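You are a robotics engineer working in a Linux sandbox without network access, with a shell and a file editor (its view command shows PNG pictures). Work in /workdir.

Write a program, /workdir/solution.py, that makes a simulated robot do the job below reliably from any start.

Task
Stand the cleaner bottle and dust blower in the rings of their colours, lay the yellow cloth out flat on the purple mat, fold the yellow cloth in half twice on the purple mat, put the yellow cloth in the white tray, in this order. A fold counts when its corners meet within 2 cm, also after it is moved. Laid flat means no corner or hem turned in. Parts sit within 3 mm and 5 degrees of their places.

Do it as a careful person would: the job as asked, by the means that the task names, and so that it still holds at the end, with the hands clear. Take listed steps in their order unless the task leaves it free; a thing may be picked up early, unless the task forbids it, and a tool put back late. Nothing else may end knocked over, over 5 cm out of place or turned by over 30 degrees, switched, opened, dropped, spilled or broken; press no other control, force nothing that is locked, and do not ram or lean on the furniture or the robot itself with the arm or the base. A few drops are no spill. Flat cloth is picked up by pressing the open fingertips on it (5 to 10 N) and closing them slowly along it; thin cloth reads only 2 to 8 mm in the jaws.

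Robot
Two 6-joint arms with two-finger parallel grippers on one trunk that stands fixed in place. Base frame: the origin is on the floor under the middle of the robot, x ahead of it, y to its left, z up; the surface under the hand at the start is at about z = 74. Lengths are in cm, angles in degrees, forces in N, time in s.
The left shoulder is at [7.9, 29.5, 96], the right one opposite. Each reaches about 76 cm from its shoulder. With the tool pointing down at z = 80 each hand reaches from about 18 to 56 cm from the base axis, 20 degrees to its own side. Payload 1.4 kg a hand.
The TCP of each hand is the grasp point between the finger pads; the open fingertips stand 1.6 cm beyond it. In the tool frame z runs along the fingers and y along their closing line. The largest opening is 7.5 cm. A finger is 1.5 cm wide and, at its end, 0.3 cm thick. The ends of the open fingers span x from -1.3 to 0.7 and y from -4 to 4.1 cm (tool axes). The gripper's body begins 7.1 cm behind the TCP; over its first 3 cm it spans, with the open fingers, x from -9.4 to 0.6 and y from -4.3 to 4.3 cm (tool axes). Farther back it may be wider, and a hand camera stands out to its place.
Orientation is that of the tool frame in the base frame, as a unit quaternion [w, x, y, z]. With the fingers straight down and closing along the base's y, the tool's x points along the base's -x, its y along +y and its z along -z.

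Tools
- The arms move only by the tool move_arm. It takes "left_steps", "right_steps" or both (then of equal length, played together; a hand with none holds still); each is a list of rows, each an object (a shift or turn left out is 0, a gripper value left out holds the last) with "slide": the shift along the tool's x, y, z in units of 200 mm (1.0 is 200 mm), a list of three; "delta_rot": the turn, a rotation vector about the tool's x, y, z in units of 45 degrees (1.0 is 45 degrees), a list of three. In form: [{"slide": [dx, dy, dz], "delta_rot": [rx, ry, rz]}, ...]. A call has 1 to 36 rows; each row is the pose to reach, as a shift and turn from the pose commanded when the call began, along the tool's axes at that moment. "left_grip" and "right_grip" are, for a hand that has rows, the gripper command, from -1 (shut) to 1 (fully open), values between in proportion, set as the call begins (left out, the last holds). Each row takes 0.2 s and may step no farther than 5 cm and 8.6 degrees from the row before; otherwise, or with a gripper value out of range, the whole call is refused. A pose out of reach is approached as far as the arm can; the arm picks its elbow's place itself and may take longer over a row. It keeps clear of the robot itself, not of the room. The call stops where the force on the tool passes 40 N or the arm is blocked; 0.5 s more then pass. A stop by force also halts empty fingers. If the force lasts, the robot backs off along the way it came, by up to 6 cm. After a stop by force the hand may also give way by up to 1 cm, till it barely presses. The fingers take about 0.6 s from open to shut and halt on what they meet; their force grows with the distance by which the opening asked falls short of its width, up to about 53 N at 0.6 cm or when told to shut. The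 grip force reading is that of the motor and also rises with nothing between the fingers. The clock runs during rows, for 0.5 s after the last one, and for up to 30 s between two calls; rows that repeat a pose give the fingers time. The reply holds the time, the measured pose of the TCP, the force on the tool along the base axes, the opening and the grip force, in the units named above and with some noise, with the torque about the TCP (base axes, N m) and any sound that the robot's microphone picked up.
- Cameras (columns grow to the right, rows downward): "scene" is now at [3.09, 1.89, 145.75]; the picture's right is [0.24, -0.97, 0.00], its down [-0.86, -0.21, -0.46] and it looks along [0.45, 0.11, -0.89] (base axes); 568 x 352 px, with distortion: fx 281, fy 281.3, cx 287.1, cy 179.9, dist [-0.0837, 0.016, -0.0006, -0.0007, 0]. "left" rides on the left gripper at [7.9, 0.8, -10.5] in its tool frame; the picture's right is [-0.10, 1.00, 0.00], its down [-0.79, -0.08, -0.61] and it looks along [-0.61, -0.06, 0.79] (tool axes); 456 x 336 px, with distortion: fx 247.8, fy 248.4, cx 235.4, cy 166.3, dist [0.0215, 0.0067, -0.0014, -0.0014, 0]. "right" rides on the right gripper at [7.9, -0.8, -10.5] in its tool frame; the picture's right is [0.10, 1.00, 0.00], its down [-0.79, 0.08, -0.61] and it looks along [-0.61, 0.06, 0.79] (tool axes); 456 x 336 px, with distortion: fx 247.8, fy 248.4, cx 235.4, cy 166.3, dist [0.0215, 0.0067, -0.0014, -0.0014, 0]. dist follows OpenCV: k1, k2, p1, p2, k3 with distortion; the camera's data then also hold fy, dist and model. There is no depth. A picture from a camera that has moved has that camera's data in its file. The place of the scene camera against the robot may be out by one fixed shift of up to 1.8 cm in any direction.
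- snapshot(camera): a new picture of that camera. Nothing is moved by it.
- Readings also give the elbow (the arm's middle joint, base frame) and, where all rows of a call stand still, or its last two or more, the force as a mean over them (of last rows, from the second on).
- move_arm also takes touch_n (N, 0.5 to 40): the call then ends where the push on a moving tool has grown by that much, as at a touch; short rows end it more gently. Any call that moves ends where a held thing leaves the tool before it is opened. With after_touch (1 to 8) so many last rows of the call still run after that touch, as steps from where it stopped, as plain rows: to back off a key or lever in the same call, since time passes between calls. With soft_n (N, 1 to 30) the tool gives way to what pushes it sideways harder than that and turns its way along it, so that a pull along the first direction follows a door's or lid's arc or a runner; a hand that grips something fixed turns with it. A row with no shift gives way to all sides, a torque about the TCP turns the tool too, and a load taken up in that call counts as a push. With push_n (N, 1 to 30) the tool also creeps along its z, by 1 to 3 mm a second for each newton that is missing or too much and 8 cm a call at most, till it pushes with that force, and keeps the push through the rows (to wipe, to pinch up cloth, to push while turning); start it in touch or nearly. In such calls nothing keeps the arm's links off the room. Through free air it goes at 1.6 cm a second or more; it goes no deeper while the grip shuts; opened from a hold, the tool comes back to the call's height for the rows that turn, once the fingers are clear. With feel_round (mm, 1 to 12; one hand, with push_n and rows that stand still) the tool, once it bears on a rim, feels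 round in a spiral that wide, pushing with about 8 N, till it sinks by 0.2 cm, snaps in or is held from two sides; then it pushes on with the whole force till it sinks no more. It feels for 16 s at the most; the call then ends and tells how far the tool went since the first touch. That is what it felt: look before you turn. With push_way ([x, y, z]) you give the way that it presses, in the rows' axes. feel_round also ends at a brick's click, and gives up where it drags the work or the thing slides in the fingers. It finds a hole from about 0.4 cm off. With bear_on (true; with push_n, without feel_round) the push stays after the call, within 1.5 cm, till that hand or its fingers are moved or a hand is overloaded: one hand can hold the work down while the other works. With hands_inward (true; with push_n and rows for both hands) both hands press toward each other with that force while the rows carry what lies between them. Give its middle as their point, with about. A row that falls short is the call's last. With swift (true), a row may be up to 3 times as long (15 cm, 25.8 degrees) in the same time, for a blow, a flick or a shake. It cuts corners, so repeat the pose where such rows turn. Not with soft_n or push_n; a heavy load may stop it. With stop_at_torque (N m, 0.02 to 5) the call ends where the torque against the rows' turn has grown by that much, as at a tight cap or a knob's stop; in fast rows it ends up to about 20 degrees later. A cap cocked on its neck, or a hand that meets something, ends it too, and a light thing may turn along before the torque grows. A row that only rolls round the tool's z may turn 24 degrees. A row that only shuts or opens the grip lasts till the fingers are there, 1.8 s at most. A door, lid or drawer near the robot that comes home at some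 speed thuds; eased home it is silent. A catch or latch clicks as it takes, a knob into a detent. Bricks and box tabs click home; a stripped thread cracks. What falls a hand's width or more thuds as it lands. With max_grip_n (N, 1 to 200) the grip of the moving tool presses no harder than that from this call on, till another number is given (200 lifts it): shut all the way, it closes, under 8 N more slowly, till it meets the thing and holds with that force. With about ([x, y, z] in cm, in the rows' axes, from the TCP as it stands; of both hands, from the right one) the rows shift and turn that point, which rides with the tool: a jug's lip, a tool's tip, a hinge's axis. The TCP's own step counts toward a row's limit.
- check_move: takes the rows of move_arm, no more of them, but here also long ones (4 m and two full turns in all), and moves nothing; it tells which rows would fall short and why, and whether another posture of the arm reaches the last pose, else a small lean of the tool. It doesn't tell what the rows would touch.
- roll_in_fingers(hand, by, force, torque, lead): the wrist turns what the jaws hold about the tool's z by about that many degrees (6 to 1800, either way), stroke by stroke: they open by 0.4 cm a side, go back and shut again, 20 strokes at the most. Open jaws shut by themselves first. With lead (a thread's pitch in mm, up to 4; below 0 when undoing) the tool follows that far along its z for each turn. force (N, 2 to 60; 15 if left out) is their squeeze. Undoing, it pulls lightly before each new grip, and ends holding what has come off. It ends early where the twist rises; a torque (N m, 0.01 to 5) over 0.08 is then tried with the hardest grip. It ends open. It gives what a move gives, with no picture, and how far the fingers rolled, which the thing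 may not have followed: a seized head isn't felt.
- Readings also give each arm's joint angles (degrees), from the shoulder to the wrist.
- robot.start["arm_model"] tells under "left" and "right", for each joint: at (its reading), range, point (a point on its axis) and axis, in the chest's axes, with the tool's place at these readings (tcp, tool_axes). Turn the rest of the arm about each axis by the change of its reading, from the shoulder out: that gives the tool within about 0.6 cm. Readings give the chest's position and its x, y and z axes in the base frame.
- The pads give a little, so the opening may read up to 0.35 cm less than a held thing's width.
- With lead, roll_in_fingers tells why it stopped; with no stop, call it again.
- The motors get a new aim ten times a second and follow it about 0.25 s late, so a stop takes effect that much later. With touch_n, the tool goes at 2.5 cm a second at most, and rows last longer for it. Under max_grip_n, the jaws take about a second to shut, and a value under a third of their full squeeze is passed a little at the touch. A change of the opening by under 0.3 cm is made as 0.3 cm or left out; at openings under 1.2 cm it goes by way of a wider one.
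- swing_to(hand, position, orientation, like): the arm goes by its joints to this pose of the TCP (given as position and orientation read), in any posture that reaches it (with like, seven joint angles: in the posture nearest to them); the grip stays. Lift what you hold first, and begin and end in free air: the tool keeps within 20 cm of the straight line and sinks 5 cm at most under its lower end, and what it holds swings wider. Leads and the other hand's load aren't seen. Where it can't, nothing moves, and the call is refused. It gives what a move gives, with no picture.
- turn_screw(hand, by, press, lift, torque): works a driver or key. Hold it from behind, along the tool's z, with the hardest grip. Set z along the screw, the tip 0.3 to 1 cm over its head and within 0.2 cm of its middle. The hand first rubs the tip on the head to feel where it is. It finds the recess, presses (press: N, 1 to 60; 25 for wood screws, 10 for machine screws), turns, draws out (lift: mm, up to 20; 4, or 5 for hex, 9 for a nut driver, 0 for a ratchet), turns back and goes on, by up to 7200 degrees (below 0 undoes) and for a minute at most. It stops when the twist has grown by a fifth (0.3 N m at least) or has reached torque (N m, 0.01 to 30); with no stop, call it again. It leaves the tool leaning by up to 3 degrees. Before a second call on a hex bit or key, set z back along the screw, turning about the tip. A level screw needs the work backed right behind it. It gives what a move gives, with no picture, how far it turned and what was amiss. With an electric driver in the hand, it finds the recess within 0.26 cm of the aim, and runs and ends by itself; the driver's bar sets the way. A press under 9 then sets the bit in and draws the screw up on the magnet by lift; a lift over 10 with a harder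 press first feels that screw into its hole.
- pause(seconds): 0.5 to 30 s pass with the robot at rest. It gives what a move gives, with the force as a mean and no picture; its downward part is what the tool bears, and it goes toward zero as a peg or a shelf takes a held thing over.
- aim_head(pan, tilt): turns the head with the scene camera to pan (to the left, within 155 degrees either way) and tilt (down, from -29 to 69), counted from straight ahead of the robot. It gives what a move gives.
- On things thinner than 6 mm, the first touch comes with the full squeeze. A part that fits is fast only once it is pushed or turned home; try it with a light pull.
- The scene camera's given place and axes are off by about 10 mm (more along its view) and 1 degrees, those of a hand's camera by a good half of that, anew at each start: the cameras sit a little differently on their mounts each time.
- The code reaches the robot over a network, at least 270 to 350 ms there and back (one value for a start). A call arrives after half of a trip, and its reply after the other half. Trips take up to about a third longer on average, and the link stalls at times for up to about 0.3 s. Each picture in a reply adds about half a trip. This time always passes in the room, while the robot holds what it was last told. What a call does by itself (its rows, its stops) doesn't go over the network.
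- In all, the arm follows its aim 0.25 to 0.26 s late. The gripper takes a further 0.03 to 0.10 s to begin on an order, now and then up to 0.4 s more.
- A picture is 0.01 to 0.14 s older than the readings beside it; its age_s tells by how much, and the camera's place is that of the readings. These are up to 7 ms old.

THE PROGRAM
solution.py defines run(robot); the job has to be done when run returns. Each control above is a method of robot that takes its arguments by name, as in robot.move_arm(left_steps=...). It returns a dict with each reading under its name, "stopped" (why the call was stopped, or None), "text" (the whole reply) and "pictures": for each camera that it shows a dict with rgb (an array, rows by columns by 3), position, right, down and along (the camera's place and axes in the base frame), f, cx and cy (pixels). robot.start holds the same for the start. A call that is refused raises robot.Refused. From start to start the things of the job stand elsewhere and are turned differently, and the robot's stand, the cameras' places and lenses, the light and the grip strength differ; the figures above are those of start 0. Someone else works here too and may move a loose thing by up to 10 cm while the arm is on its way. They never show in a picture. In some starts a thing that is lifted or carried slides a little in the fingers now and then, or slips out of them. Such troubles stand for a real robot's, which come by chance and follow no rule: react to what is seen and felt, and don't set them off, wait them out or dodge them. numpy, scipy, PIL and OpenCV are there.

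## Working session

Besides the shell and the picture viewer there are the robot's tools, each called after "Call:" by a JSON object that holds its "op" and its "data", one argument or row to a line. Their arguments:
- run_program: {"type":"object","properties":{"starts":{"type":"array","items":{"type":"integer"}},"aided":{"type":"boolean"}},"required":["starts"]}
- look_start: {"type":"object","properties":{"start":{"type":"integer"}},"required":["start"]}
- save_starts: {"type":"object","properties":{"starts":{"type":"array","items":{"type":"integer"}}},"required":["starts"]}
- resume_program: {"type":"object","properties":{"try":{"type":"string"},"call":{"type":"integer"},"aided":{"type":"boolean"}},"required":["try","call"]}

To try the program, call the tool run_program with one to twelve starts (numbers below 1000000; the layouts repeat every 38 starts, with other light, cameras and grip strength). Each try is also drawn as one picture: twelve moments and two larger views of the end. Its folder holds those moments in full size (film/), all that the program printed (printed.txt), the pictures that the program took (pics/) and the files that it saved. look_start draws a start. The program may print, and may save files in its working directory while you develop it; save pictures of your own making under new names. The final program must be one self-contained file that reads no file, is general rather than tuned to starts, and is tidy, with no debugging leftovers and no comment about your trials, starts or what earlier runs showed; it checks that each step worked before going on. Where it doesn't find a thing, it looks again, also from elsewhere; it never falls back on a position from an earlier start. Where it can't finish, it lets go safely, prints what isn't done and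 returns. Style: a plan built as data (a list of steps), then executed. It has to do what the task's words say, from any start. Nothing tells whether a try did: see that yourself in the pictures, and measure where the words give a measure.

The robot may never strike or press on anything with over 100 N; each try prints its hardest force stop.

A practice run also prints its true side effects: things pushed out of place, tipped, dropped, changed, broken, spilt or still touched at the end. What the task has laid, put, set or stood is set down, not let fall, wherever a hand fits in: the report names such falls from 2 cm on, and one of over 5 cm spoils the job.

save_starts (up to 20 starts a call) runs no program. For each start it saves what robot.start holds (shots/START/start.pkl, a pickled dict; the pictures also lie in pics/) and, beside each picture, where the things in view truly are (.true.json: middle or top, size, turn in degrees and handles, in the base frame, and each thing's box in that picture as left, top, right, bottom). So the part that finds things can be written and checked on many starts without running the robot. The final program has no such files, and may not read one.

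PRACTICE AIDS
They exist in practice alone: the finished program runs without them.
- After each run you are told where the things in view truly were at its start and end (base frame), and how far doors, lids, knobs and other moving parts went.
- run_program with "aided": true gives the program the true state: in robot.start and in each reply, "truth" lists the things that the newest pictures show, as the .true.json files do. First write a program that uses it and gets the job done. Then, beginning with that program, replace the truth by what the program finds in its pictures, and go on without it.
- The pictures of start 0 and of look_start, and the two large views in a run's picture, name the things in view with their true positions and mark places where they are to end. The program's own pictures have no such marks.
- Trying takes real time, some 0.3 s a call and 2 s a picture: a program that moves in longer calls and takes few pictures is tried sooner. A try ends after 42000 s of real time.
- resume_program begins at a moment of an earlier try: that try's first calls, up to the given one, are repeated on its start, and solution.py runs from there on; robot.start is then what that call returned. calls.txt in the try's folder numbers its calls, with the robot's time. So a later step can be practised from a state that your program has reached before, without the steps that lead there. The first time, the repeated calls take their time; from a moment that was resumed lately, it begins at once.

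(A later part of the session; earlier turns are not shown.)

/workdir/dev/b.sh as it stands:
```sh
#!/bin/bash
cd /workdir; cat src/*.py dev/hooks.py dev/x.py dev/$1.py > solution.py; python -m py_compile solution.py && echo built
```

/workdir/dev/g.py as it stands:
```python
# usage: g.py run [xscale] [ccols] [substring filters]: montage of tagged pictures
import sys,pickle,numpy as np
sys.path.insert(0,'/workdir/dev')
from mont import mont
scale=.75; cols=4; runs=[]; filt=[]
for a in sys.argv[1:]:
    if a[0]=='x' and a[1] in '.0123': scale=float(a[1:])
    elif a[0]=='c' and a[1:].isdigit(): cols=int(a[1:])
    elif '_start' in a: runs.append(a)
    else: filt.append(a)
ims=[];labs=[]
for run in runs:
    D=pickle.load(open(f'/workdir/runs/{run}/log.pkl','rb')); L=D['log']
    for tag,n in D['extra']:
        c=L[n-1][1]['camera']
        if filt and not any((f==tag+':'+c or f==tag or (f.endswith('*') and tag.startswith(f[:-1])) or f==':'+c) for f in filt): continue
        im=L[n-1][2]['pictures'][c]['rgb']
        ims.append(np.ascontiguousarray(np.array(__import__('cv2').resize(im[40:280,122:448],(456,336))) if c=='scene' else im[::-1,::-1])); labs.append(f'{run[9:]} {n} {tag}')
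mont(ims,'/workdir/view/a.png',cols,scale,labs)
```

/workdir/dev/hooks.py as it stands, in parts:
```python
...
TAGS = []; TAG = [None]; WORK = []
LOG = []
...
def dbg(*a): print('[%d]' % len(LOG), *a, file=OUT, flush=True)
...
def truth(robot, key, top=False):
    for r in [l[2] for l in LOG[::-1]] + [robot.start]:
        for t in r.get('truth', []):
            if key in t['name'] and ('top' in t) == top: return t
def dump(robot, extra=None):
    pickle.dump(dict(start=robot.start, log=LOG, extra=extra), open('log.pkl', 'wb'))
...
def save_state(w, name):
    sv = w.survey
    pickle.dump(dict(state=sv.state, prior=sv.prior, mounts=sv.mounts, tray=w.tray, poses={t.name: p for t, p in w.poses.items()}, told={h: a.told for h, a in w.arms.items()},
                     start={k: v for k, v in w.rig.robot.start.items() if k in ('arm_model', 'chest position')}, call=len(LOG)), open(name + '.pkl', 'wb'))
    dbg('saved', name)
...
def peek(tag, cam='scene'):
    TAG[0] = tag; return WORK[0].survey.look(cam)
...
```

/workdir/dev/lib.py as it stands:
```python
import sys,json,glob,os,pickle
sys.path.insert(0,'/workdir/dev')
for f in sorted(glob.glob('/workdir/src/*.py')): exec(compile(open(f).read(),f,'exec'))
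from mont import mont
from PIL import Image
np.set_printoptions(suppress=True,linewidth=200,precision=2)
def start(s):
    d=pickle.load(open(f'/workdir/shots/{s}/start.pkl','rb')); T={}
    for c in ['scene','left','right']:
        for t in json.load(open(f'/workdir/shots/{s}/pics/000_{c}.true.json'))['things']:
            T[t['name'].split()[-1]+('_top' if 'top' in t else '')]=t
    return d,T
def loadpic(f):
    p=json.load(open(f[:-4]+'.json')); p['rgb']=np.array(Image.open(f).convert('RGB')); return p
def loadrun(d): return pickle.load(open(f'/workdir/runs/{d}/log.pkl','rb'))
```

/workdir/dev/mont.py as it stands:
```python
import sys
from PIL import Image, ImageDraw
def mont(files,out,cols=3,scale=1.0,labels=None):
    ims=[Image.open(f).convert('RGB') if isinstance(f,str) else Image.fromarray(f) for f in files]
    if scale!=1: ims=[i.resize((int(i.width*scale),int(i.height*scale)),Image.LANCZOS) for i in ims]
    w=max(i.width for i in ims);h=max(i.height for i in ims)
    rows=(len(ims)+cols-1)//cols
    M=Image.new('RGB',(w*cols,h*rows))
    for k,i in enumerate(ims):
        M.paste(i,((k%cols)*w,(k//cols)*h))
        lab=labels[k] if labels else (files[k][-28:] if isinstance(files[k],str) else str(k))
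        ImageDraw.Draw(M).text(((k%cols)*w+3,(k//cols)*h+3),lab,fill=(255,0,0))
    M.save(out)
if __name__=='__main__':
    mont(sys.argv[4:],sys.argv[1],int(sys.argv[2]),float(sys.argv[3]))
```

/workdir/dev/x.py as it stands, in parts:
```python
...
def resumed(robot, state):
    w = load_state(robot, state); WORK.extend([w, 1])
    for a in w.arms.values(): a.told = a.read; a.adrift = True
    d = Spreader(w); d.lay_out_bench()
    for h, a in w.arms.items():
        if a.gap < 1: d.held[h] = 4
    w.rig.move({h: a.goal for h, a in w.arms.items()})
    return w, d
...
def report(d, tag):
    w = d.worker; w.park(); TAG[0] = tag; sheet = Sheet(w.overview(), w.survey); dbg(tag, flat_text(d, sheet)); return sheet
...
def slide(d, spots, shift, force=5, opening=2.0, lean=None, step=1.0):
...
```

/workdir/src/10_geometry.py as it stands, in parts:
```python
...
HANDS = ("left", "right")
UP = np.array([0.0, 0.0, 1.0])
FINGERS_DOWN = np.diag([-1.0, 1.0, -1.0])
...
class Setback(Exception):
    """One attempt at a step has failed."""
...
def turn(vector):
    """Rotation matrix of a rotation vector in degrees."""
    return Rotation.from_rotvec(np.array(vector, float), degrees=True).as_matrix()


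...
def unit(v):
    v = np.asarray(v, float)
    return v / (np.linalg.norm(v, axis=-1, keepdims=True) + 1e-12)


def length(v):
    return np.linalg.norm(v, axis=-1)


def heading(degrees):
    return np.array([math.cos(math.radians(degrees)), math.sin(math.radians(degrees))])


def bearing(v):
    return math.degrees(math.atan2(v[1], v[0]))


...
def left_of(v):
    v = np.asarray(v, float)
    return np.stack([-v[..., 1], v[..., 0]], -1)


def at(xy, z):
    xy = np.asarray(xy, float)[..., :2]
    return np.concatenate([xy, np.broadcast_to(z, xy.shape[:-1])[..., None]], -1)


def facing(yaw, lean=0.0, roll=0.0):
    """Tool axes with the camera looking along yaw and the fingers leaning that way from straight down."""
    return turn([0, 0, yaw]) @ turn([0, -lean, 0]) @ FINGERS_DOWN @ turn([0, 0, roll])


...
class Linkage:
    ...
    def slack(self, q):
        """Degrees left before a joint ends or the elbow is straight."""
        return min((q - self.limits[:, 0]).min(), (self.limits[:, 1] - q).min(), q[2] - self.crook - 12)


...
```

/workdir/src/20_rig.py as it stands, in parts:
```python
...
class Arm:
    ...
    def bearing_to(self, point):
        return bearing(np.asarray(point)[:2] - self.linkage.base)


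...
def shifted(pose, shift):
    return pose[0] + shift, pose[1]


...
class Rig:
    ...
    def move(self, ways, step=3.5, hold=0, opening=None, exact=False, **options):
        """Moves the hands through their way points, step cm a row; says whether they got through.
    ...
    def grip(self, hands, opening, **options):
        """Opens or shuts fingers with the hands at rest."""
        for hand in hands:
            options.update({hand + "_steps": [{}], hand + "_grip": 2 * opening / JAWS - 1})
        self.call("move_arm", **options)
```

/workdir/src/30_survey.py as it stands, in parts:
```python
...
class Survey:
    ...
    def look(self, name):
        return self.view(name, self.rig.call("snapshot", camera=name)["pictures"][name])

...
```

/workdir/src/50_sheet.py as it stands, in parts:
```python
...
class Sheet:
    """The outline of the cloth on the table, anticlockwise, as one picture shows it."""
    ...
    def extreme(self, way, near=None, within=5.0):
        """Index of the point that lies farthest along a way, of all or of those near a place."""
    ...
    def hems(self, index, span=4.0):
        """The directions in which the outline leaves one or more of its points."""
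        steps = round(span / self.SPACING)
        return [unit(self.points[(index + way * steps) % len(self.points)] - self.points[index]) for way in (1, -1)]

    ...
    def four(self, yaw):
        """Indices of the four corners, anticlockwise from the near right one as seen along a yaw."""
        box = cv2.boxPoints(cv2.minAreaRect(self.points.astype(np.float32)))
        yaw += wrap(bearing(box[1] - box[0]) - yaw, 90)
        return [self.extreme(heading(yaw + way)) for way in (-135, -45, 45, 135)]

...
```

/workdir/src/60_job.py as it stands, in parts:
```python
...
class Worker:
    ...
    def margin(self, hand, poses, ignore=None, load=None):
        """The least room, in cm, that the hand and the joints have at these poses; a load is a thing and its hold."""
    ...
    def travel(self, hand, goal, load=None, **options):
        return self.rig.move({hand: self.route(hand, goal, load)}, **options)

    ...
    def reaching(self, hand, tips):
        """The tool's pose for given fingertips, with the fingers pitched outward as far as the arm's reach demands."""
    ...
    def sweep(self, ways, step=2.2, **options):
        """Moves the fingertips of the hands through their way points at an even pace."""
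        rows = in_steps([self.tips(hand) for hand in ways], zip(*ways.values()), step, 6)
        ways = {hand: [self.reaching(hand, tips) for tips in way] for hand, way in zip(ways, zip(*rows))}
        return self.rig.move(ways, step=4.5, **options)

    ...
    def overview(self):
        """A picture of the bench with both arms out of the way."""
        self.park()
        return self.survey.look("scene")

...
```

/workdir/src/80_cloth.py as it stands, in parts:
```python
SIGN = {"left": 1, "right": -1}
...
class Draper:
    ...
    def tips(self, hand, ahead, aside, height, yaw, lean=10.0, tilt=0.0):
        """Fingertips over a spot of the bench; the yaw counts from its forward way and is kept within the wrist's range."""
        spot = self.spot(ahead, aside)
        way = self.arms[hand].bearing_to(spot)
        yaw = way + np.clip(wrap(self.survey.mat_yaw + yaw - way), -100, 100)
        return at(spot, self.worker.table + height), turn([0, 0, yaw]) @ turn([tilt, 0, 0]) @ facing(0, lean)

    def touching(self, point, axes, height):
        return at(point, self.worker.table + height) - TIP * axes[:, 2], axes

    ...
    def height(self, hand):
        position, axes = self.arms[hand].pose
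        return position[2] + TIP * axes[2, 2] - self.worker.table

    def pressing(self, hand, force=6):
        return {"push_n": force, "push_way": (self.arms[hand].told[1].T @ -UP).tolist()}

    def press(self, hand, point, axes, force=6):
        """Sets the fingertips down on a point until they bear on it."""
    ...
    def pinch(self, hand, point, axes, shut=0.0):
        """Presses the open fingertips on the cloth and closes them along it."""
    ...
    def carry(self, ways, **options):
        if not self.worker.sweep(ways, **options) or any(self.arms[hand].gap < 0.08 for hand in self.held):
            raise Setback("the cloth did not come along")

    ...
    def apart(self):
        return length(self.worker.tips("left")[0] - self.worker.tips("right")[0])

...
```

View /workdir/view/a.png

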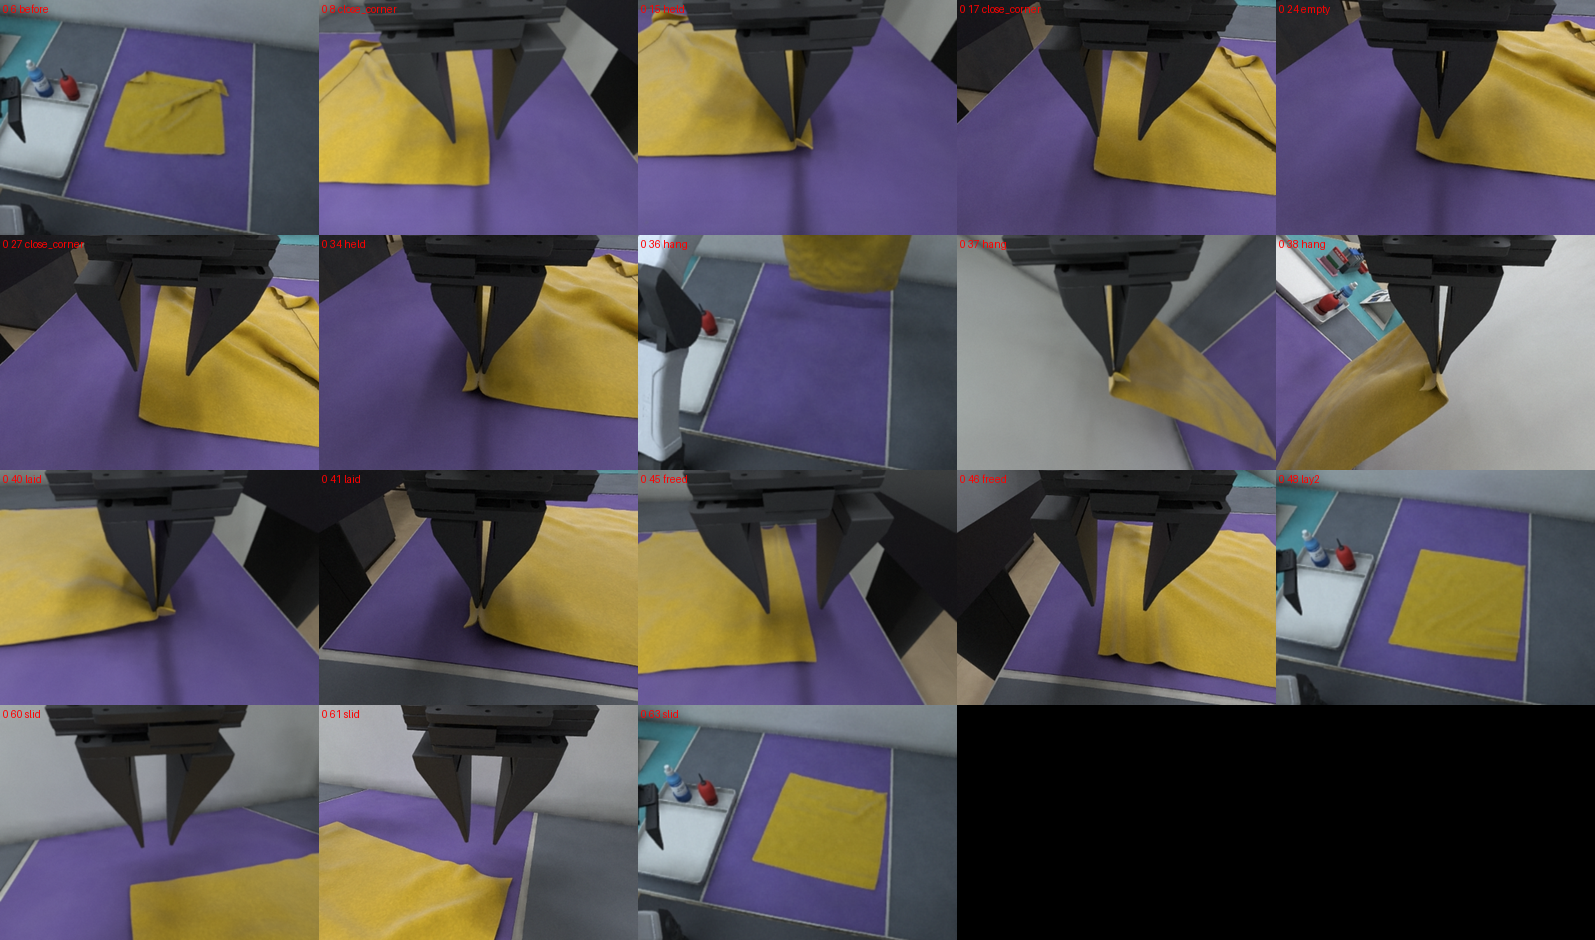

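```bash
cd /workdir && cat >> dev/x.py <<'EOF'
def approach(d, h, p, axes, opening, back=13):
    pos, _ = d.touching(p, axes, 0)
    if not d.worker.travel(h, (pos - back * axes[:, 2], axes), opening=opening, hold=1): raise Setback('approach')
def lean_for(d, h, p, yaw, prefer):
    o = [(min(d.worker.margin(h, [d.touching(p, facing(yaw, l), z) for z in (0, 6)]), 2) - .02 * abs(l - prefer), l) for l in range(-24, 46, 3)]
    return max(o)[1]
def hem_middle(d, h, a, b, height=.2):
    s = Sheet(d.survey.look(h), d.survey, height); u = unit(b - a); n = left_of(u)
    a2, b2 = s.points[s.extreme(unit(-u - n), a)], s.points[s.extreme(unit(u - n), b)]
    m = (a2 + b2) / 2; near = s.sure & (np.abs((s.points - m) @ u) < 2) & (np.abs((s.points - m) @ n) < 4)
    dbg('hem', h, a, b, 'close', a2 - a, b2 - b, 'len %.1f' % length(a2 - b2))
    return m + n * np.median((s.points[near] - m) @ n)
class Pair:
    def __init__(s, d, taut=.4):
        s.d = d; s.t = {h: d.worker.tips(h) for h in HANDS}; s.mid = np.mean([t[0][:2] for t in s.t.values()], 0)
        s.line = unit(s.t['left'][0][:2] - s.t['right'][0][:2]); s.span = d.apart() + taut
    def go(s, stations, **k):
        ways = {h: [(at(xy + sg * (s.span + ds) / 2 * heading(bearing(s.line) + rot), s.d.worker.table + z), turn([0, 0, rot]) @ turn(at(s.line * tilt, 0)) @ s.t[h][1]) for xy, z, rot, tilt, ds in stations] for h, sg in SIGN.items()}
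        s.d.carry(ways, **k)
def fold(d, hems, yaws, leans, inset, opening, way, end, tilt=25, height=.2, drag=24):
    w = d.worker; axes = {}; pts = {}
    for h, (a, b) in hems.items():
        n = left_of(unit(b - a)); p = (a + b) / 2 + inset[h] * n; axes[h] = facing(yaws[h], lean_for(d, h, p, yaws[h], leans[h]))
        approach(d, h, p, axes[h], opening); pts[h] = hem_middle(d, h, a, b, height) + inset[h] * n
    for h in hems:
        d.pinch(h, pts[h], axes[h]); peek('held', h)
    pr = Pair(d); t = tilt * np.sign(way @ -left_of(pr.line)) * -1
    start = end - drag * way
    pr.go([(pr.mid, 10, 0, 0, 0), ((pr.mid + start) / 2, 20, 0, 0, 0), (start, 20, 0, 0, 0)], hold=3); peek('hang'); peek('hang', 'right')
    pr.go([(start + way, 16, 0, t * .5, 0), (start + 14 * way, 4, 0, t, 0), (end - way, 1.8, 0, t, 0), (end, 1.0, 0, t, -.4)], step=2); peek('laid')
    w.rig.grip(HANDS, 2.2); d.held.clear()
    w.sweep({h: [shifted(w.tips(h), v) for v in (at(1.5 * way, .7), at(3 * way, 9))] for h in HANDS})
def corner_gaps(robot):
    C = np.array(truth(robot, 'cloth')['own_corners']); return [round(float(length(C[i] - C[j])), 1) for i in range(4) for j in range(i)]
EOF
cat > dev/e14.py <<'EOF'
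def run(robot):
    try:
        w, d = resumed(robot, '018_start0/stood')
        sheet = report(d, 'before'); P = sheet.points[sheet.four(w.survey.mat_yaw)]
        u = unit(P[3] - P[0]); n = -left_of(u)
        for h, c, s in (('left', P[3], -1), ('right', P[0], 1)):
            axes = facing(bearing(s * u), 5); p = c + 2.2 * n + s * 1.5 * u
            w.travel(h, d.touching(p, axes, 5), opening=3); d.press(h, p, axes, 4)
        w.rig.move({h: shifted(d.arms[h].goal, at(-2.5 * n + SIGN[h] * .3 * u, 0)) for h in HANDS}, step=.8, hold=1, push_n=4)
        w.sweep({h: [shifted(w.tips(h), z * UP) for z in (1.5, 9)] for h in HANDS})
        sheet = report(d, 'taut'); P = sheet.points[sheet.four(w.survey.mat_yaw)]
        yaw = bearing(P[1] + P[2] - P[0] - P[3])
        fold(d, {'left': (P[1], P[2]), 'right': (P[3], P[0])}, {'left': yaw, 'right': yaw}, {'left': 10, 'right': 0}, {'left': 1.4, 'right': 1.4}, 4, heading(yaw + 90), np.array([46.5, 13]))
        sheet = report(d, 'fold1'); dbg('GAPS', corner_gaps(robot)); save_state(w, 'fold1'); P = sheet.points[sheet.four(w.survey.mat_yaw)]
        yaw = bearing(P[1] + P[2] - P[0] - P[3])
        fold(d, {'left': (P[2], P[3]), 'right': (P[0], P[1])}, {'left': yaw - 90, 'right': yaw + 90}, {'left': 30, 'right': 30}, {'left': 2, 'right': 2}, 4.5, heading(yaw + 180), np.array([32, 6]), height=.4)
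        sheet = report(d, 'fold2'); dbg('GAPS', corner_gaps(robot)); save_state(w, 'fold2')
    except (Trouble, Setback) as e:
        dbg('TROUBLE', e); peek('trouble')
    finally:
        dump(robot, TAGS)
EOF
dev/b.sh e14; python - <<'EOF'
exec(open('/workdir/dev/lib.py').read())
# sign of tilt: fingers should point against the way of travel (trailing), line = left - right
for line,way in ((np.array([0,1.]),np.array([-1.,0])),(np.array([1.,0]),np.array([0,1.]))):
    t=25*np.sign(way@-left_of(line))*-1
    print(line,way,t,(turn(at(line*t,0))@FINGERS_DOWN)[:,2])
EOF
```

```text
built
[0. 1.] [-1.  0.] 25.0 [-0.42  0.   -0.91]
[1. 0.] [0. 1.] 25.0 [ 0.    0.42 -0.91]
```

```bash
cd /workdir && sed -i 's/np.sign(way @ -left_of(pr.line)) \* -1/np.sign(way @ -left_of(pr.line))/' dev/x.py && dev/b.sh e14; grep -n . runs/021_start0/calls.txt | sed -n '1,3p;168,174p'
```

```text
built
1:1 2.4 s move_arm
2:2 3.7 s aim_head
3:3 4.1 s snapshot
168:168 346.9 s move_arm
169:169 347.2 s snapshot
170:170 347.7 s snapshot
171:171 351.9 s move_arm
172:172 352.2 s snapshot
173:173 356.4 s move_arm
174:174 357.7 s move_arm
```

Call:
{"op": "resume_program", "data": {
  "try": "021_start0",
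  "call": 171,
  "aided": true
}}

```text
start 0: the program ran to its end; ended at 390 s after 19 calls; force stops 0; side effects: none; picture: runs/022_start0/film.png
truly, at the start (base frame, cm): blue screen cleaner bottle middle [42.9, 16.1, 81.2], turned -69.0 degrees; red dust blower middle [60.9, 7.5, 80.4], turned 2.0 degrees; yellow cloth middle [43.9, -23.8, 75.8], its own corners [[37.6, -19.3, 74.1], [36.0, -30.8, 74.1], [51.3, -24.1, 74.1], [43.5, -15.6, 74.5]], 25% lying open; purple mat top [54.6, 8.6, 74.0], turned -90.0 degrees; white tray top [36.8, 46.9, 74.4], turned -90.0 degrees; white tray middle [40.6, 46.9, 75.8], turned -90.0 degrees
truly, at the end (base frame, cm): blue screen cleaner bottle middle [53.0, 51.9, 81.6], turned -22.0 degrees; yellow cloth middle [46.2, 3.3, 74.2], its own corners [[28.8, 21.8, 74.1], [64.2, 20.2, 74.2], [63.3, -15.1, 74.4], [29.4, -13.4, 74.6]], 97% lying open; purple mat top [54.6, 8.6, 74.0], turned -90.0 degrees
```

```bash
cd /workdir; cut -c1-220 runs/022_start0/dbg.txt; python dev/g.py 022_start0 x.7 c5
```

```text
[2]   <before> t=353 open 0.97 top 1.4 (28.1 21.8 0.1) (63.2 19.8 0.2) (62.0 -15.5 0.4) (28.8 -13.5 0.5) sides [35.1 35.3 33.2 35.3]
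[2] before share 0.976 sides [32.6 34.9 34.8 35.1] diag [47.3 49.8] ang [105, 95, 98, 92] dev -0.6/0.0 -0.6/0.0 -0.4/0.0 -0.7/0.0
[6] pressed left h 0.13 off [-0.07  0.03] [0.03 0.18 2.04]
[11] pressed right h -0.08 off [-0.07 -0.1 ] [-1.27 -1.01  5.66]
[15]   <taut> t=381 open 0.97 top 1.4 (27.8 21.8 0.1) (63.2 19.8 0.2) (62.0 -15.5 0.4) (28.1 -13.4 0.6) sides [35.4 35.3 33.9 35.2]
[15] taut share 0.981 sides [33.3 35.  35.  34.9] diag [47.8 49.9] ang [102, 95, 98, 91] dev -0.6/0.0 -0.5/0.1 -0.4/0.0 -0.3/0.0
[17] hem left [ 61.84 -15.12] [62.82 19.83] close [ 1.06 -0.81] [1.13 0.04] len 35.8
[18]    REACH right hand row 11 (row 11: the arm would meet the other arm; short by 0.6 cm and 0.0 degrees)
[18] TROUBLE approach
[19]   <trouble> t=389 open 0.97 top 1.4 (27.8 21.8 0.1) (63.2 19.8 0.2) (62.0 -15.5 0.4) (28.1 -13.4 0.6) sides [35.4 35.3 33.9 35.2]
```

View /workdir/view/a.png

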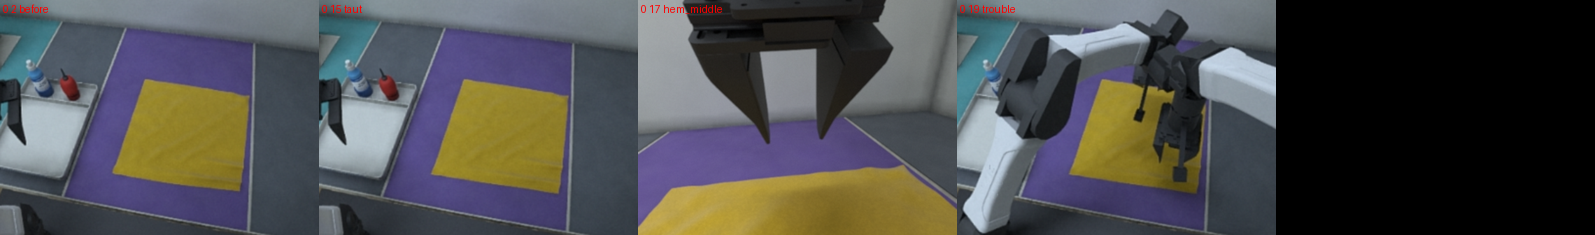

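```bash
cd /workdir && cat >> dev/x.py <<'EOF'
def single(d, h, p, axes, opening, way, end, hang=20, drag=26, tilt=30, start=None):
    w = d.worker
    d.pinch(h, p, axes); peek('held', h)
    start = end - drag * way if start is None else start
    def tp(xy, z, t=0): return at(xy, w.table + z), turn(at(-left_of(way) * t, 0)) @ axes
    d.carry({h: [tp(p, 10), tp((p + start) / 2, hang), tp(start, hang)]}, hold=3); peek('hang'); peek('hang', 'right')
    d.carry({h: [tp(start + way, hang - 4, tilt / 2), tp(start + 15 * way, 4, tilt), tp(end - way, 2, tilt), tp(end, 1.2, tilt)]}, step=2); peek('laid', 'right')
    w.rig.grip([h], 3); d.held.clear()
    w.sweep({h: [shifted(w.tips(h), v) for v in (at(1.5 * way, .7), at(3 * way, 9))]})
def watch_from(d, p, yaw, dist=30, lean=25, h='right'):
    axes = facing(yaw, lean); ray = axes @ np.array([-.4, 0, .92])
    cam = at(p, d.worker.table + 6) - dist * ray
    d.worker.travel(h, d.worker.reaching(h, (cam - axes @ np.array([7.9, 0, -12.1]), axes)), opening=7.5)
def closeup(d, tag, h='left'):
    sheet = Sheet(d.worker.overview(), d.survey); c = sheet.points.mean(0)
    yaw = d.arms[h].bearing_to(c); approach(d, h, c, facing(yaw, 5), 7.5, 15); peek(tag, h)
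EOF
cat > dev/e14.py <<'EOF'
def run(robot):
    try:
        w, d = resumed(robot, '018_start0/stood')
        sheet = report(d, 'before'); P = sheet.points[sheet.four(w.survey.mat_yaw)]
        yaw = bearing(P[1] + P[2] - P[0] - P[3])
        fold(d, {'left': (P[2], P[3]), 'right': (P[0], P[1])}, {'left': yaw - 90, 'right': yaw + 90}, {'left': 8, 'right': 8}, {'left': 1.3, 'right': 1.3}, 3.8, heading(yaw + 180), np.array([32, 4]))
        sheet = report(d, 'fold1'); dbg('GAPS', corner_gaps(robot)); save_state(w, 'fold1'); P = sheet.points[sheet.four(w.survey.mat_yaw)]
        yaw = bearing(P[1] + P[2] - P[0] - P[3]); axes = facing(yaw, 5); n = heading(yaw)
        approach(d, 'left', P.mean(0) + 3 * n, axes, 5, 16); p = hem_middle(d, 'left', P[1], P[2], .4) - 7 * n
        watch_from(d, np.array([p[0], -6]), 80, 30, 40)
        single(d, 'left', p, axes, 5, left_of(n), np.array([p[0], 20]))
        sheet = report(d, 'fold2'); dbg('GAPS', corner_gaps(robot)); save_state(w, 'fold2'); closeup(d, 'packet')
    except (Trouble, Setback) as e:
        dbg('TROUBLE', e); peek('trouble')
    finally:
        dump(robot, TAGS)
EOF
dev/b.sh e14
```

```text
built
```

Call:
{"op": "resume_program", "data": {
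  "try": "021_start0",
  "call": 171,
  "aided": true
}}

```text
start 0: the program ran to its end; ended at 460 s after 50 calls; force stops 0; side effects: none; picture: runs/023_start0/film.png
truly, at the start (base frame, cm): blue screen cleaner bottle middle [42.9, 16.1, 81.2], turned -69.0 degrees; red dust blower middle [60.9, 7.5, 80.4], turned 2.0 degrees; yellow cloth middle [43.9, -23.8, 75.8], its own corners [[37.6, -19.3, 74.1], [36.0, -30.8, 74.1], [51.3, -24.1, 74.1], [43.5, -15.6, 74.5]], 25% lying open; purple mat top [54.6, 8.6, 74.0], turned -90.0 degrees; white tray top [36.8, 46.9, 74.4], turned -90.0 degrees; white tray middle [40.6, 46.9, 75.8], turned -90.0 degrees
truly, at the end (base frame, cm): yellow cloth middle [42.8, 8.0, 75.4], its own corners [[41.2, 17.3, 74.2], [45.7, 6.6, 74.5], [50.3, 3.2, 75.3], [40.6, -10.4, 74.1]], 24% lying open; purple mat top [54.6, 8.6, 74.0], turned -90.0 degrees; white tray middle [40.6, 46.9, 75.8], turned -90.0 degrees
```

```bash
cd /workdir; cut -c1-220 runs/023_start0/dbg.txt; python dev/g.py 023_start0 x.7 c5
```

```text
[2]   <before> t=353 open 0.97 top 1.4 (28.1 21.8 0.1) (63.2 19.8 0.2) (62.0 -15.5 0.4) (28.8 -13.5 0.5) sides [35.1 35.3 33.2 35.3]
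[2] before share 0.976 sides [32.6 34.9 34.8 35.1] diag [47.3 49.8] ang [105, 95, 98, 92] dev -0.6/0.0 -0.6/0.0 -0.4/0.0 -0.7/0.0
[4] hem left [63.   19.64] [28.3  21.68] close [0.42 0.04] [ 0.07 -0.11] len 35.1
[6] hem right [ 29.17 -13.36] [ 61.74 -15.2 ] close [-0.58  0.11] [-0.03 -0.18] len 33.2
[10] pressed left h 0.11 off [-0.08 -0.04] [-1.19  0.65  8.41]
[12] pinched left [45.81 19.33] yaw -93 lean 9 gap 0.25 19.5
[17] pressed right h -0.21 off [-0.12 -0.01] [-2.55 -1.1   7.21]
[19] pinched right [ 45.2  -13.43] yaw 87 lean 9 gap 0.24 9.3
[22]   <hang> t=399 open 0.10 top 21.5 (54.9 21.3 4.3) (57.1 19.3 4.0) (55.4 -16.1 5.5) (53.6 -13.9 2.9) sides [ 3.  35.5  3.9 35.2]
[25]   <laid> t=404 open 0.51 top 2.5 (47.6 22.2 0.5) (47.9 20.8 0.6) (46.5 -14.9 0.2) (49.1 -12.9 0.1) sides [ 1.4 35.7  3.3 35.1]
[29]   <fold1> t=413 open 0.51 top 2.1 (47.6 22.2 0.5) (47.9 20.8 0.6) (46.6 -14.8 0.3) (49.1 -12.9 0.1) sides [ 1.4 35.6  3.1 35.1]
[29] fold1 share 0.508 sides [17.3 34.7 16.8 35.3] diag [39.1 38.8] ang [99, 127, 97, 99] dev -1.8/0.0 -0.4/0.0 -0.3/0.0 -0.6/0.1
[29] GAPS [1.4, 37.0, 35.6, 35.1, 33.7, 3.1]
[29] saved fold1
[31] hem left [ 49.04 -12.7 ] [47.73 21.96] close [ 0.49 -0.11] [0.46 0.31] len 35.1
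[35] pressed left h 0.23 off [0.06 0.01] [-0.6  -0.27  6.39]
[37] pinched left [42.18  4.46] yaw 2 lean 5 gap 0.23 8.4
[40]   <hang> t=440 open 0.24 top 21.9 (40.3 16.1 0.4) (47.1 -3.1 5.7) (51.0 -6.7 3.4) (49.0 -12.9 0.1) sides [21.   5.9  7.3 30.3]
[47]   <fold2> t=454 open 0.24 top 5.3 (40.2 17.2 0.2) (44.6 6.4 0.5) (49.1 3.0 1.3) (39.3 -10.5 0.1) sides [11.6  5.8 16.7 27.7]
[47] fold2 share 0.227 sides [ 4.  28.5  9.  29.3] diag [31.6 27.1] ang [61, 168, 107, 126] dev -0.5/0.0 -5.4/0.0 -1.2/0.0 -1.4/0.0
[47] GAPS [11.6, 16.8, 5.8, 27.7, 17.8, 16.7]
[47] saved fold2
[48]   <closeup> t=454 open 0.24 top 5.3 (40.2 17.2 0.2) (44.6 6.4 0.5) (49.1 3.0 1.3) (39.3 -10.5 0.1) sides [11.6  5.8 16.7 27.7]
```

View /workdir/view/a.png

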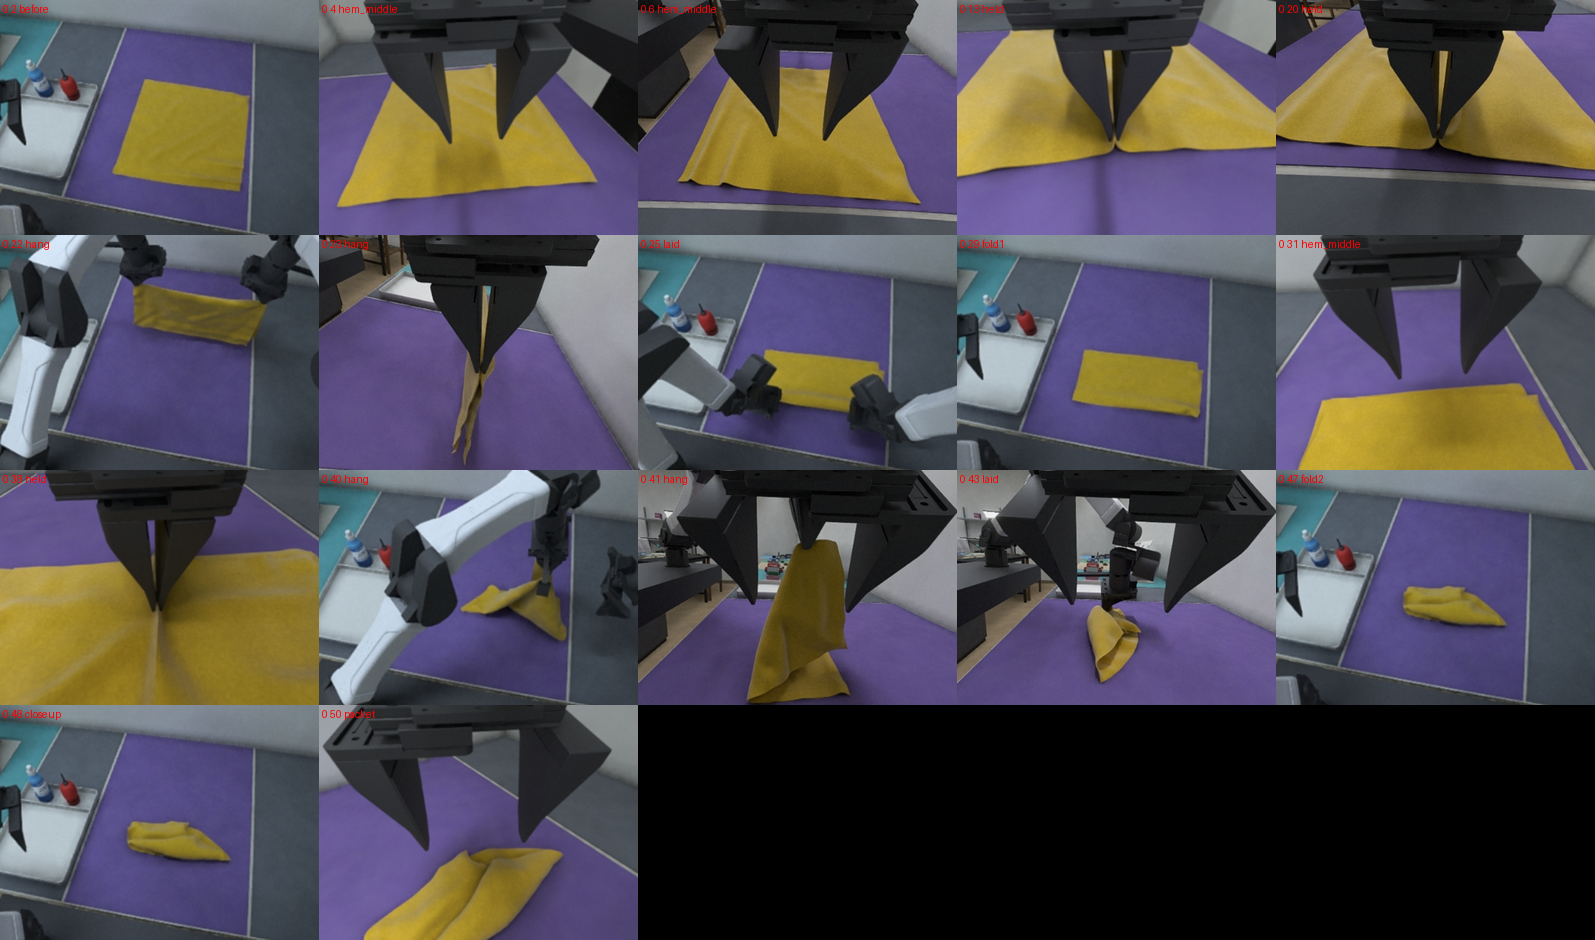

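```bash
cd /workdir && cat >> dev/x.py <<'EOF'
def corners_now(d):
    peek('c'); return np.array(truth(d.rig.robot, 'cloth')['own_corners'])
def probe(d, h, p, axes, opening, force, reopen=True, tag=''):
    w = d.worker; arm = d.arms[h]
    w.travel(h, d.touching(p, axes, 4), opening=opening, hold=1); C0 = corners_now(d)
    d.press(h, p, axes, force)
    w.rig.move({h: arm.goal}, hold=7, opening=0, **d.pressing(h, force)); g1 = arm.gap; C1 = corners_now(d)
    w.sweep({h: [shifted(w.tips(h), 2 * UP)]}, step=1); peek('probe', h)
    dbg('PROBE', tag, p, 'open', opening, 'force', force, 'gap', g1, arm.gap, LOG[-2][2][h + '_finger_force'], 'moved', ' '.join('(%.1f %.1f)' % tuple(v[:2]) for v in C1 - C0))
    if reopen:
        d.press(h, p, axes, force); w.rig.move({h: arm.goal}, hold=7, opening=opening, **d.pressing(h, force))
        w.sweep({h: [shifted(w.tips(h), z * UP) for z in (1.5, 5)]})
        dbg('   net', ' '.join('(%.1f %.1f)' % tuple(v[:2]) for v in corners_now(d) - C0))
EOF
cat > dev/e15.py <<'EOF'
def run(robot):
    try:
        w, d = resumed(robot, '018_start0/stood'); WORK.pop()
        for p, opening, force, lean in (((46, 4), 7.5, 6, 5), ((46, 10), 7.5, 12, 5), ((46, -3), 5, 12, 5), ((46, 4), 5, 6, 30), ((46, 10), 7.5, 3, 5), ((33.5, 4), 5, 6, 5)):
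            probe(d, 'left', np.array(p, float), facing(2, lean), opening, force, tag='lean %d' % lean)
        for force, v in ((3, 3), (10, 3)):
            C0 = corners_now(d); slide(d, {'left': np.array([44., 17])}, np.array([0, v]), force)
            dbg('SLIDE', force, ' '.join('(%.1f %.1f)' % tuple(v[:2]) for v in corners_now(d) - C0))
    except (Trouble, Setback) as e:
        dbg('TROUBLE', e); peek('trouble')
    finally:
        dump(robot, TAGS)
EOF
dev/b.sh e15; sed -n '198,201p' runs/023_start0/calls.txt
```

```text
built
198 407.9 s move_arm
199 413.0 s move_arm
200 413.3 s snapshot
201 417.3 s move_arm
```

Call:
{"op": "resume_program", "data": {
  "try": "023_start0",
  "call": 199,
  "aided": true
}}

```text
start 0: the program ran to its end; ended at 600 s after 115 calls; force stops 0; side effects: none; picture: runs/024_start0/film.png
truly, at the start (base frame, cm): blue screen cleaner bottle middle [42.9, 16.1, 81.2], turned -69.0 degrees; red dust blower middle [60.9, 7.5, 80.4], turned 2.0 degrees; yellow cloth middle [43.9, -23.8, 75.8], its own corners [[37.6, -19.3, 74.1], [36.0, -30.8, 74.1], [51.3, -24.1, 74.1], [43.5, -15.6, 74.5]], 25% lying open; purple mat top [54.6, 8.6, 74.0], turned -90.0 degrees; white tray top [36.8, 46.9, 74.4], turned -90.0 degrees; white tray middle [40.6, 46.9, 75.8], turned -90.0 degrees
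truly, at the end (base frame, cm): red dust blower middle [53.1, 42.1, 80.8], turned 39.0 degrees; yellow cloth middle [41.2, 5.3, 74.4], its own corners [[50.0, 22.2, 74.5], [52.1, 17.7, 74.2], [48.9, -10.8, 75.1], [48.9, -11.3, 74.1]], 47% lying open; purple mat top [54.6, 8.6, 74.0], turned -90.0 degrees; white tray middle [40.6, 46.9, 75.8], turned -90.0 degrees
```

```bash
cd /workdir; cut -c1-220 runs/024_start0/dbg.txt; python dev/g.py 024_start0 x.7 c6 probe
```

```text
[6] pressed left h 0.25 off [-0.04  0.03] [ 0.3  -0.36  6.09]
[10] PROBE lean 5 [46.  4.] open 7.5 force 6 gap 0.36 0.35 10.7 moved (0.0 0.0) (1.7 -4.0) (3.0 4.2) (0.1 0.2)
[14] pressed left h 0.22 off [ 0.03 -0.08] [-2.07  1.17  7.16]
[17]    net (-0.1 0.0) (2.0 -3.5) (2.5 2.9) (0.0 0.2)
[23] pressed left h 0.08 off [0.03 0.09] [ 0.89  0.11 13.33]
[27] PROBE lean 5 [46. 10.] open 7.5 force 12 gap 0.37 0.36 15.2 moved (1.0 -1.9) (-0.7 -1.6) (0.4 0.6) (0.4 0.9)
[31] pressed left h 0.07 off [0.03 0.01] [-1.03  0.13 13.23]
[34]    net (1.4 -2.0) (0.2 -0.4) (0.4 0.8) (0.4 1.1)
[35]    REACH left hand  row 6 (row 6: the arm can't take that pose from this posture; short by 0.5 cm and 0.0 degrees)
[39] pressed left h 0.50 off [-0.89  0.36] [ 3.54 -3.03  0.  ]
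[43] PROBE lean 5 [46. -3.] open 5 force 12 gap 0.26 0.19 53.2 moved (0.0 0.0) (0.0 0.0) (0.4 1.7) (0.0 0.0)
[47] pressed left h 0.23 off [-0.4  -0.01] [ 2.   -1.24 11.77]
[50]    net (0.0 0.0) (0.0 0.1) (0.2 0.1) (0.1 0.0)
[55] pressed left h 0.43 off [0.06 0.02] [-1.68  1.07  7.83]
[59] PROBE lean 30 [46.  4.] open 5 force 6 gap 0.34 0.32 9.7 moved (0.0 -0.1) (0.4 -1.0) (0.0 0.0) (0.0 0.0)
[63] pressed left h 0.45 off [-0.1   0.07] [-3.23  1.64  8.41]
[66]    net (0.0 -0.1) (0.5 -1.2) (0.1 0.2) (0.0 0.0)
[71] pressed left h 0.22 off [0.02 0.01] [-0.46  0.51  4.17]
[75] PROBE lean 5 [46. 10.] open 7.5 force 3 gap 0.3 0.3 52.9 moved (0.0 0.0) (-0.7 -1.5) (0.0 0.0) (0.0 0.0)
[79] pressed left h 0.24 off [ 0.05 -0.05] [-2.28  1.22  4.31]
[82]    net (0.4 -0.1) (-0.1 0.1) (0.0 0.0) (0.0 0.0)
[87] pressed left h 0.23 off [ 0.18 -0.01] [-0.18  0.24  7.12]
[91] PROBE lean 5 [33.5  4. ] open 5 force 6 gap 0.28 0.28 22.5 moved (-0.4 0.3) (0.0 -0.2) (-2.0 -0.3) (-1.8 -0.1)
[95] pressed left h 0.24 off [-0.02  0.08] [ 0.23 -0.13  7.7 ]
[98]    net (-0.5 0.2) (-0.2 -0.4) (-2.2 -0.2) (-2.0 0.1)
[103] pressed left h 0.20 off [0.05 0.  ] [-1.53  0.69  3.69]
[104] slid {'left': (array([0.19, 1.78, 0.01]), array([-0.5, -2.8,  4.4]))}
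[106] SLIDE 3 (0.2 1.1) (0.5 0.9) (0.0 0.0) (0.0 0.0)
[112] pressed left h 0.12 off [-0.02  0.11] [-1.17  0.48 11.93]
[113] slid {'left': (array([0.21, 1.  , 0.04]), array([ 0.8, -6.6, 12.6]))}
[115] SLIDE 10 (0.0 0.7) (0.3 1.1) (0.0 0.0) (0.0 0.0)
```

View /workdir/view/a.png

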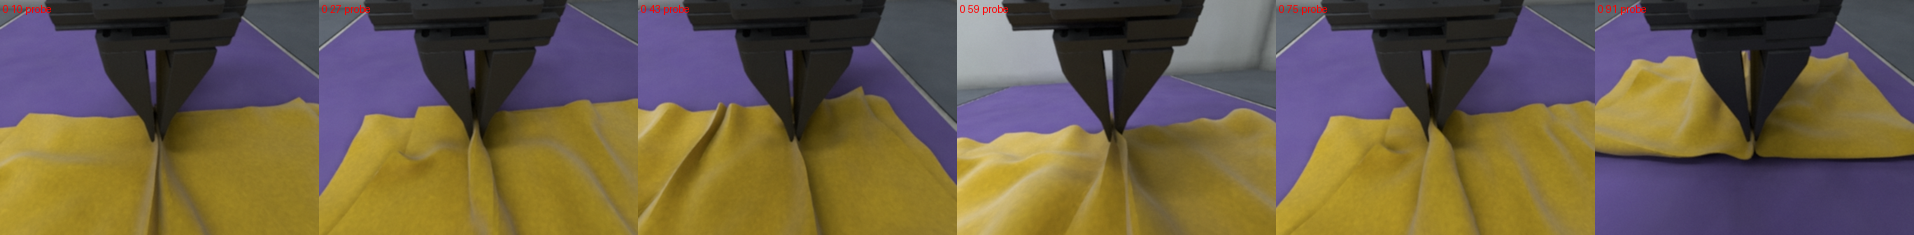

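```bash
cd /workdir && python - <<'EOF'
exec(open('/workdir/dev/lib.py').read())
d,T=start(0)
for h in HANDS: print(h,d['arm_model'][h]['range'])
s=open('dev/x.py').read()
a=s.index('def fold(d,'); b=s.index('def corner_gaps')
s=s[:a]+'''def pinch_both(d, pts, axes, force):
    w = d.worker
    for h in pts: d.held[h] = d.arms[h].gap
    for z, st in ((2.2, 2), (.6, .8)): w.rig.move({h: d.touching(pts[h], axes[h], z) for h in pts}, step=st, exact=True)
    for _ in range(4):
        b = {h: d.height(h) for h in pts}
        w.rig.move({h: d.arms[h].goal for h in pts}, hold=3, **d.pressing('left', force))
        if all(b[h] - d.height(h) < .3 for h in pts): break
    dbg('pressed both', [(round(d.height(h), 2), w.tips(h)[0][:2] - pts[h], d.arms[h].force) for h in pts]); C0 = corners_now(d)
    w.rig.move({h: d.arms[h].goal for h in pts}, hold=7, opening=0, **d.pressing('left', force))
    dbg('closed', [d.arms[h].gap for h in pts], 'moved', ' '.join('(%.1f %.1f)' % tuple(v[:2]) for v in corners_now(d) - C0))
    d.carry({h: [(at(w.tips(h)[0], w.table + 1.5), axes[h])] for h in pts}, step=1)
def fold(d, hems, leans, inset, opening, sense, rot, end, force=6, tilt=25, height=.2, drag=24, lag=0, twist=0):
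    "sense: +1 lays away from the robot, -1 toward it"
    w = d.worker; axes = {}; pts = {}
    for h, (a, b) in hems.items():
        n = left_of(unit(b - a)); p = (a + b) / 2 + inset[h] * n; axes[h] = facing(bearing(n) + twist * SIGN[h], leans[h])
        approach(d, h, p, axes[h], opening, 14); pts[h] = hem_middle(d, h, a, b, height) + inset[h] * n
        dbg('slack', h, d.arms[h].slack(d.touching(p, axes[h], 0)))
    pinch_both(d, pts, axes, force); peek('held', 'left'); peek('held', 'right')
    pr = Pair(d); way = heading(bearing(pr.line) + rot - 90 * sense); t = tilt * sense
    start = end - drag * way
    pr.go([(pr.mid, 10, 0, 0, 0), ((pr.mid + start) / 2, 20, rot / 4, 0, 0), (start, 20, rot, 0, 0)], hold=3); peek('hang')
    pr.go([(start + way, 16, rot, t * .5, 0), (start + 14 * way, 4, rot, t, 0), (end - way, 1.8, rot, t, 0), (end, 1.0, rot, t, -.4)], step=2); peek('laid')
    w.rig.grip(HANDS, 2.2); d.held.clear()
    w.sweep({h: [shifted(w.tips(h), v) for v in (at(1.5 * way, .7), at(3 * way, 9))] for h in HANDS})
    return way
def smooth_release(d, way, far=6, force=5):
    w = d.worker; line = unit(w.tips('left')[0][:2] - w.tips('right')[0][:2])
    w.sweep({h: [(at(w.tips(h)[0], w.table + .3), w.tips(h)[1])] for h in HANDS}, step=.6, exact=True)
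    w.rig.move({h: d.arms[h].goal for h in HANDS}, hold=3, **d.pressing('left', force))
    w.rig.move({h: shifted(d.arms[h].goal, at(far * way + .5 * SIGN[h] * line, 0)) for h in HANDS}, step=.8, hold=1, opening=max(d.held.values()), **d.pressing('left', force)); d.held.clear()
    w.sweep({h: [shifted(w.tips(h), z * UP) for z in (1.5, 9)] for h in HANDS})
'''+s[b:]
open('dev/x.py','w').write(s)
EOF
cat > dev/e14.py <<'EOF'
def run(robot):
    try:
        w, d = resumed(robot, '018_start0/stood')
        smooth_release(d, heading(180))
        sheet = report(d, 'flat'); P = sheet.points[sheet.four(w.survey.mat_yaw)]
        way = fold(d, {'left': (P[2], P[3]), 'right': (P[0], P[1])}, {'left': 8, 'right': 8}, {'left': 1.3, 'right': 1.3}, 3.8, -1, 48, np.array([37, -3]))
        sheet = report(d, 'fold1'); dbg('GAPS', corner_gaps(robot)); P = sheet.points[sheet.four(bearing(way) + 90)]
        fold(d, {'left': (P[2], P[3]), 'right': (P[0], P[1])}, {'left': 28, 'right': 28}, {'left': 2.3, 'right': 2.0}, 4.5, -1, 0, np.array([36, 12]), force=12, height=.4, twist=8)
        sheet = report(d, 'fold2'); dbg('GAPS', corner_gaps(robot)); closeup(d, 'packet')
    except (Trouble, Setback) as e:
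        dbg('TROUBLE', e); peek('trouble')
    finally:
        dump(robot, TAGS)
EOF
dev/b.sh e14; sed -n '161,166p' runs/021_start0/calls.txt
```

```text
left [[-148.0, 173.0], [-88.0, 118.0], [0.0, 0.0], [2.0, 175.0], [-88.0, 88.0], [2.0, 178.0], [-118.0, 118.0]]
right [[-148.0, 173.0], [-88.0, 118.0], [0.0, 0.0], [2.0, 175.0], [-88.0, 88.0], [2.0, 178.0], [-118.0, 118.0]]
built
161 331.3 s snapshot
162 331.8 s snapshot
163 339.5 s move_arm
164 339.8 s snapshot
165 340.2 s snapshot
166 342.5 s move_arm
```

Call:
{"op": "resume_program", "data": {
  "try": "021_start0",
  "call": 163,
  "aided": true
}}

```text
start 0: the program ran to its end; ended at 393 s after 25 calls; force stops 0; side effects: clean cloth is still touched; picture: runs/025_start0/film.png
truly, at the start (base frame, cm): blue screen cleaner bottle middle [42.9, 16.1, 81.2], turned -69.0 degrees; red dust blower middle [60.9, 7.5, 80.4], turned 2.0 degrees; yellow cloth middle [43.9, -23.8, 75.8], its own corners [[37.6, -19.3, 74.1], [36.0, -30.8, 74.1], [51.3, -24.1, 74.1], [43.5, -15.6, 74.5]], 25% lying open; purple mat top [54.6, 8.6, 74.0], turned -90.0 degrees; white tray top [36.8, 46.9, 74.4], turned -90.0 degrees; white tray middle [40.6, 46.9, 75.8], turned -90.0 degrees
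truly, at the end (base frame, cm): blue screen cleaner bottle middle [53.0, 51.9, 81.6], turned -22.0 degrees; red dust blower middle [53.1, 42.1, 80.8], turned 39.0 degrees; yellow cloth middle [47.3, 7.5, 75.1], its own corners [[37.4, 24.5, 74.5], [40.6, 25.4, 74.1], [66.7, 1.6, 74.3], [65.4, 2.1, 74.1]], 47% lying open; purple mat top [54.6, 8.6, 74.0], turned -90.0 degrees; white tray middle [40.6, 46.9, 75.8], turned -90.0 degrees
```

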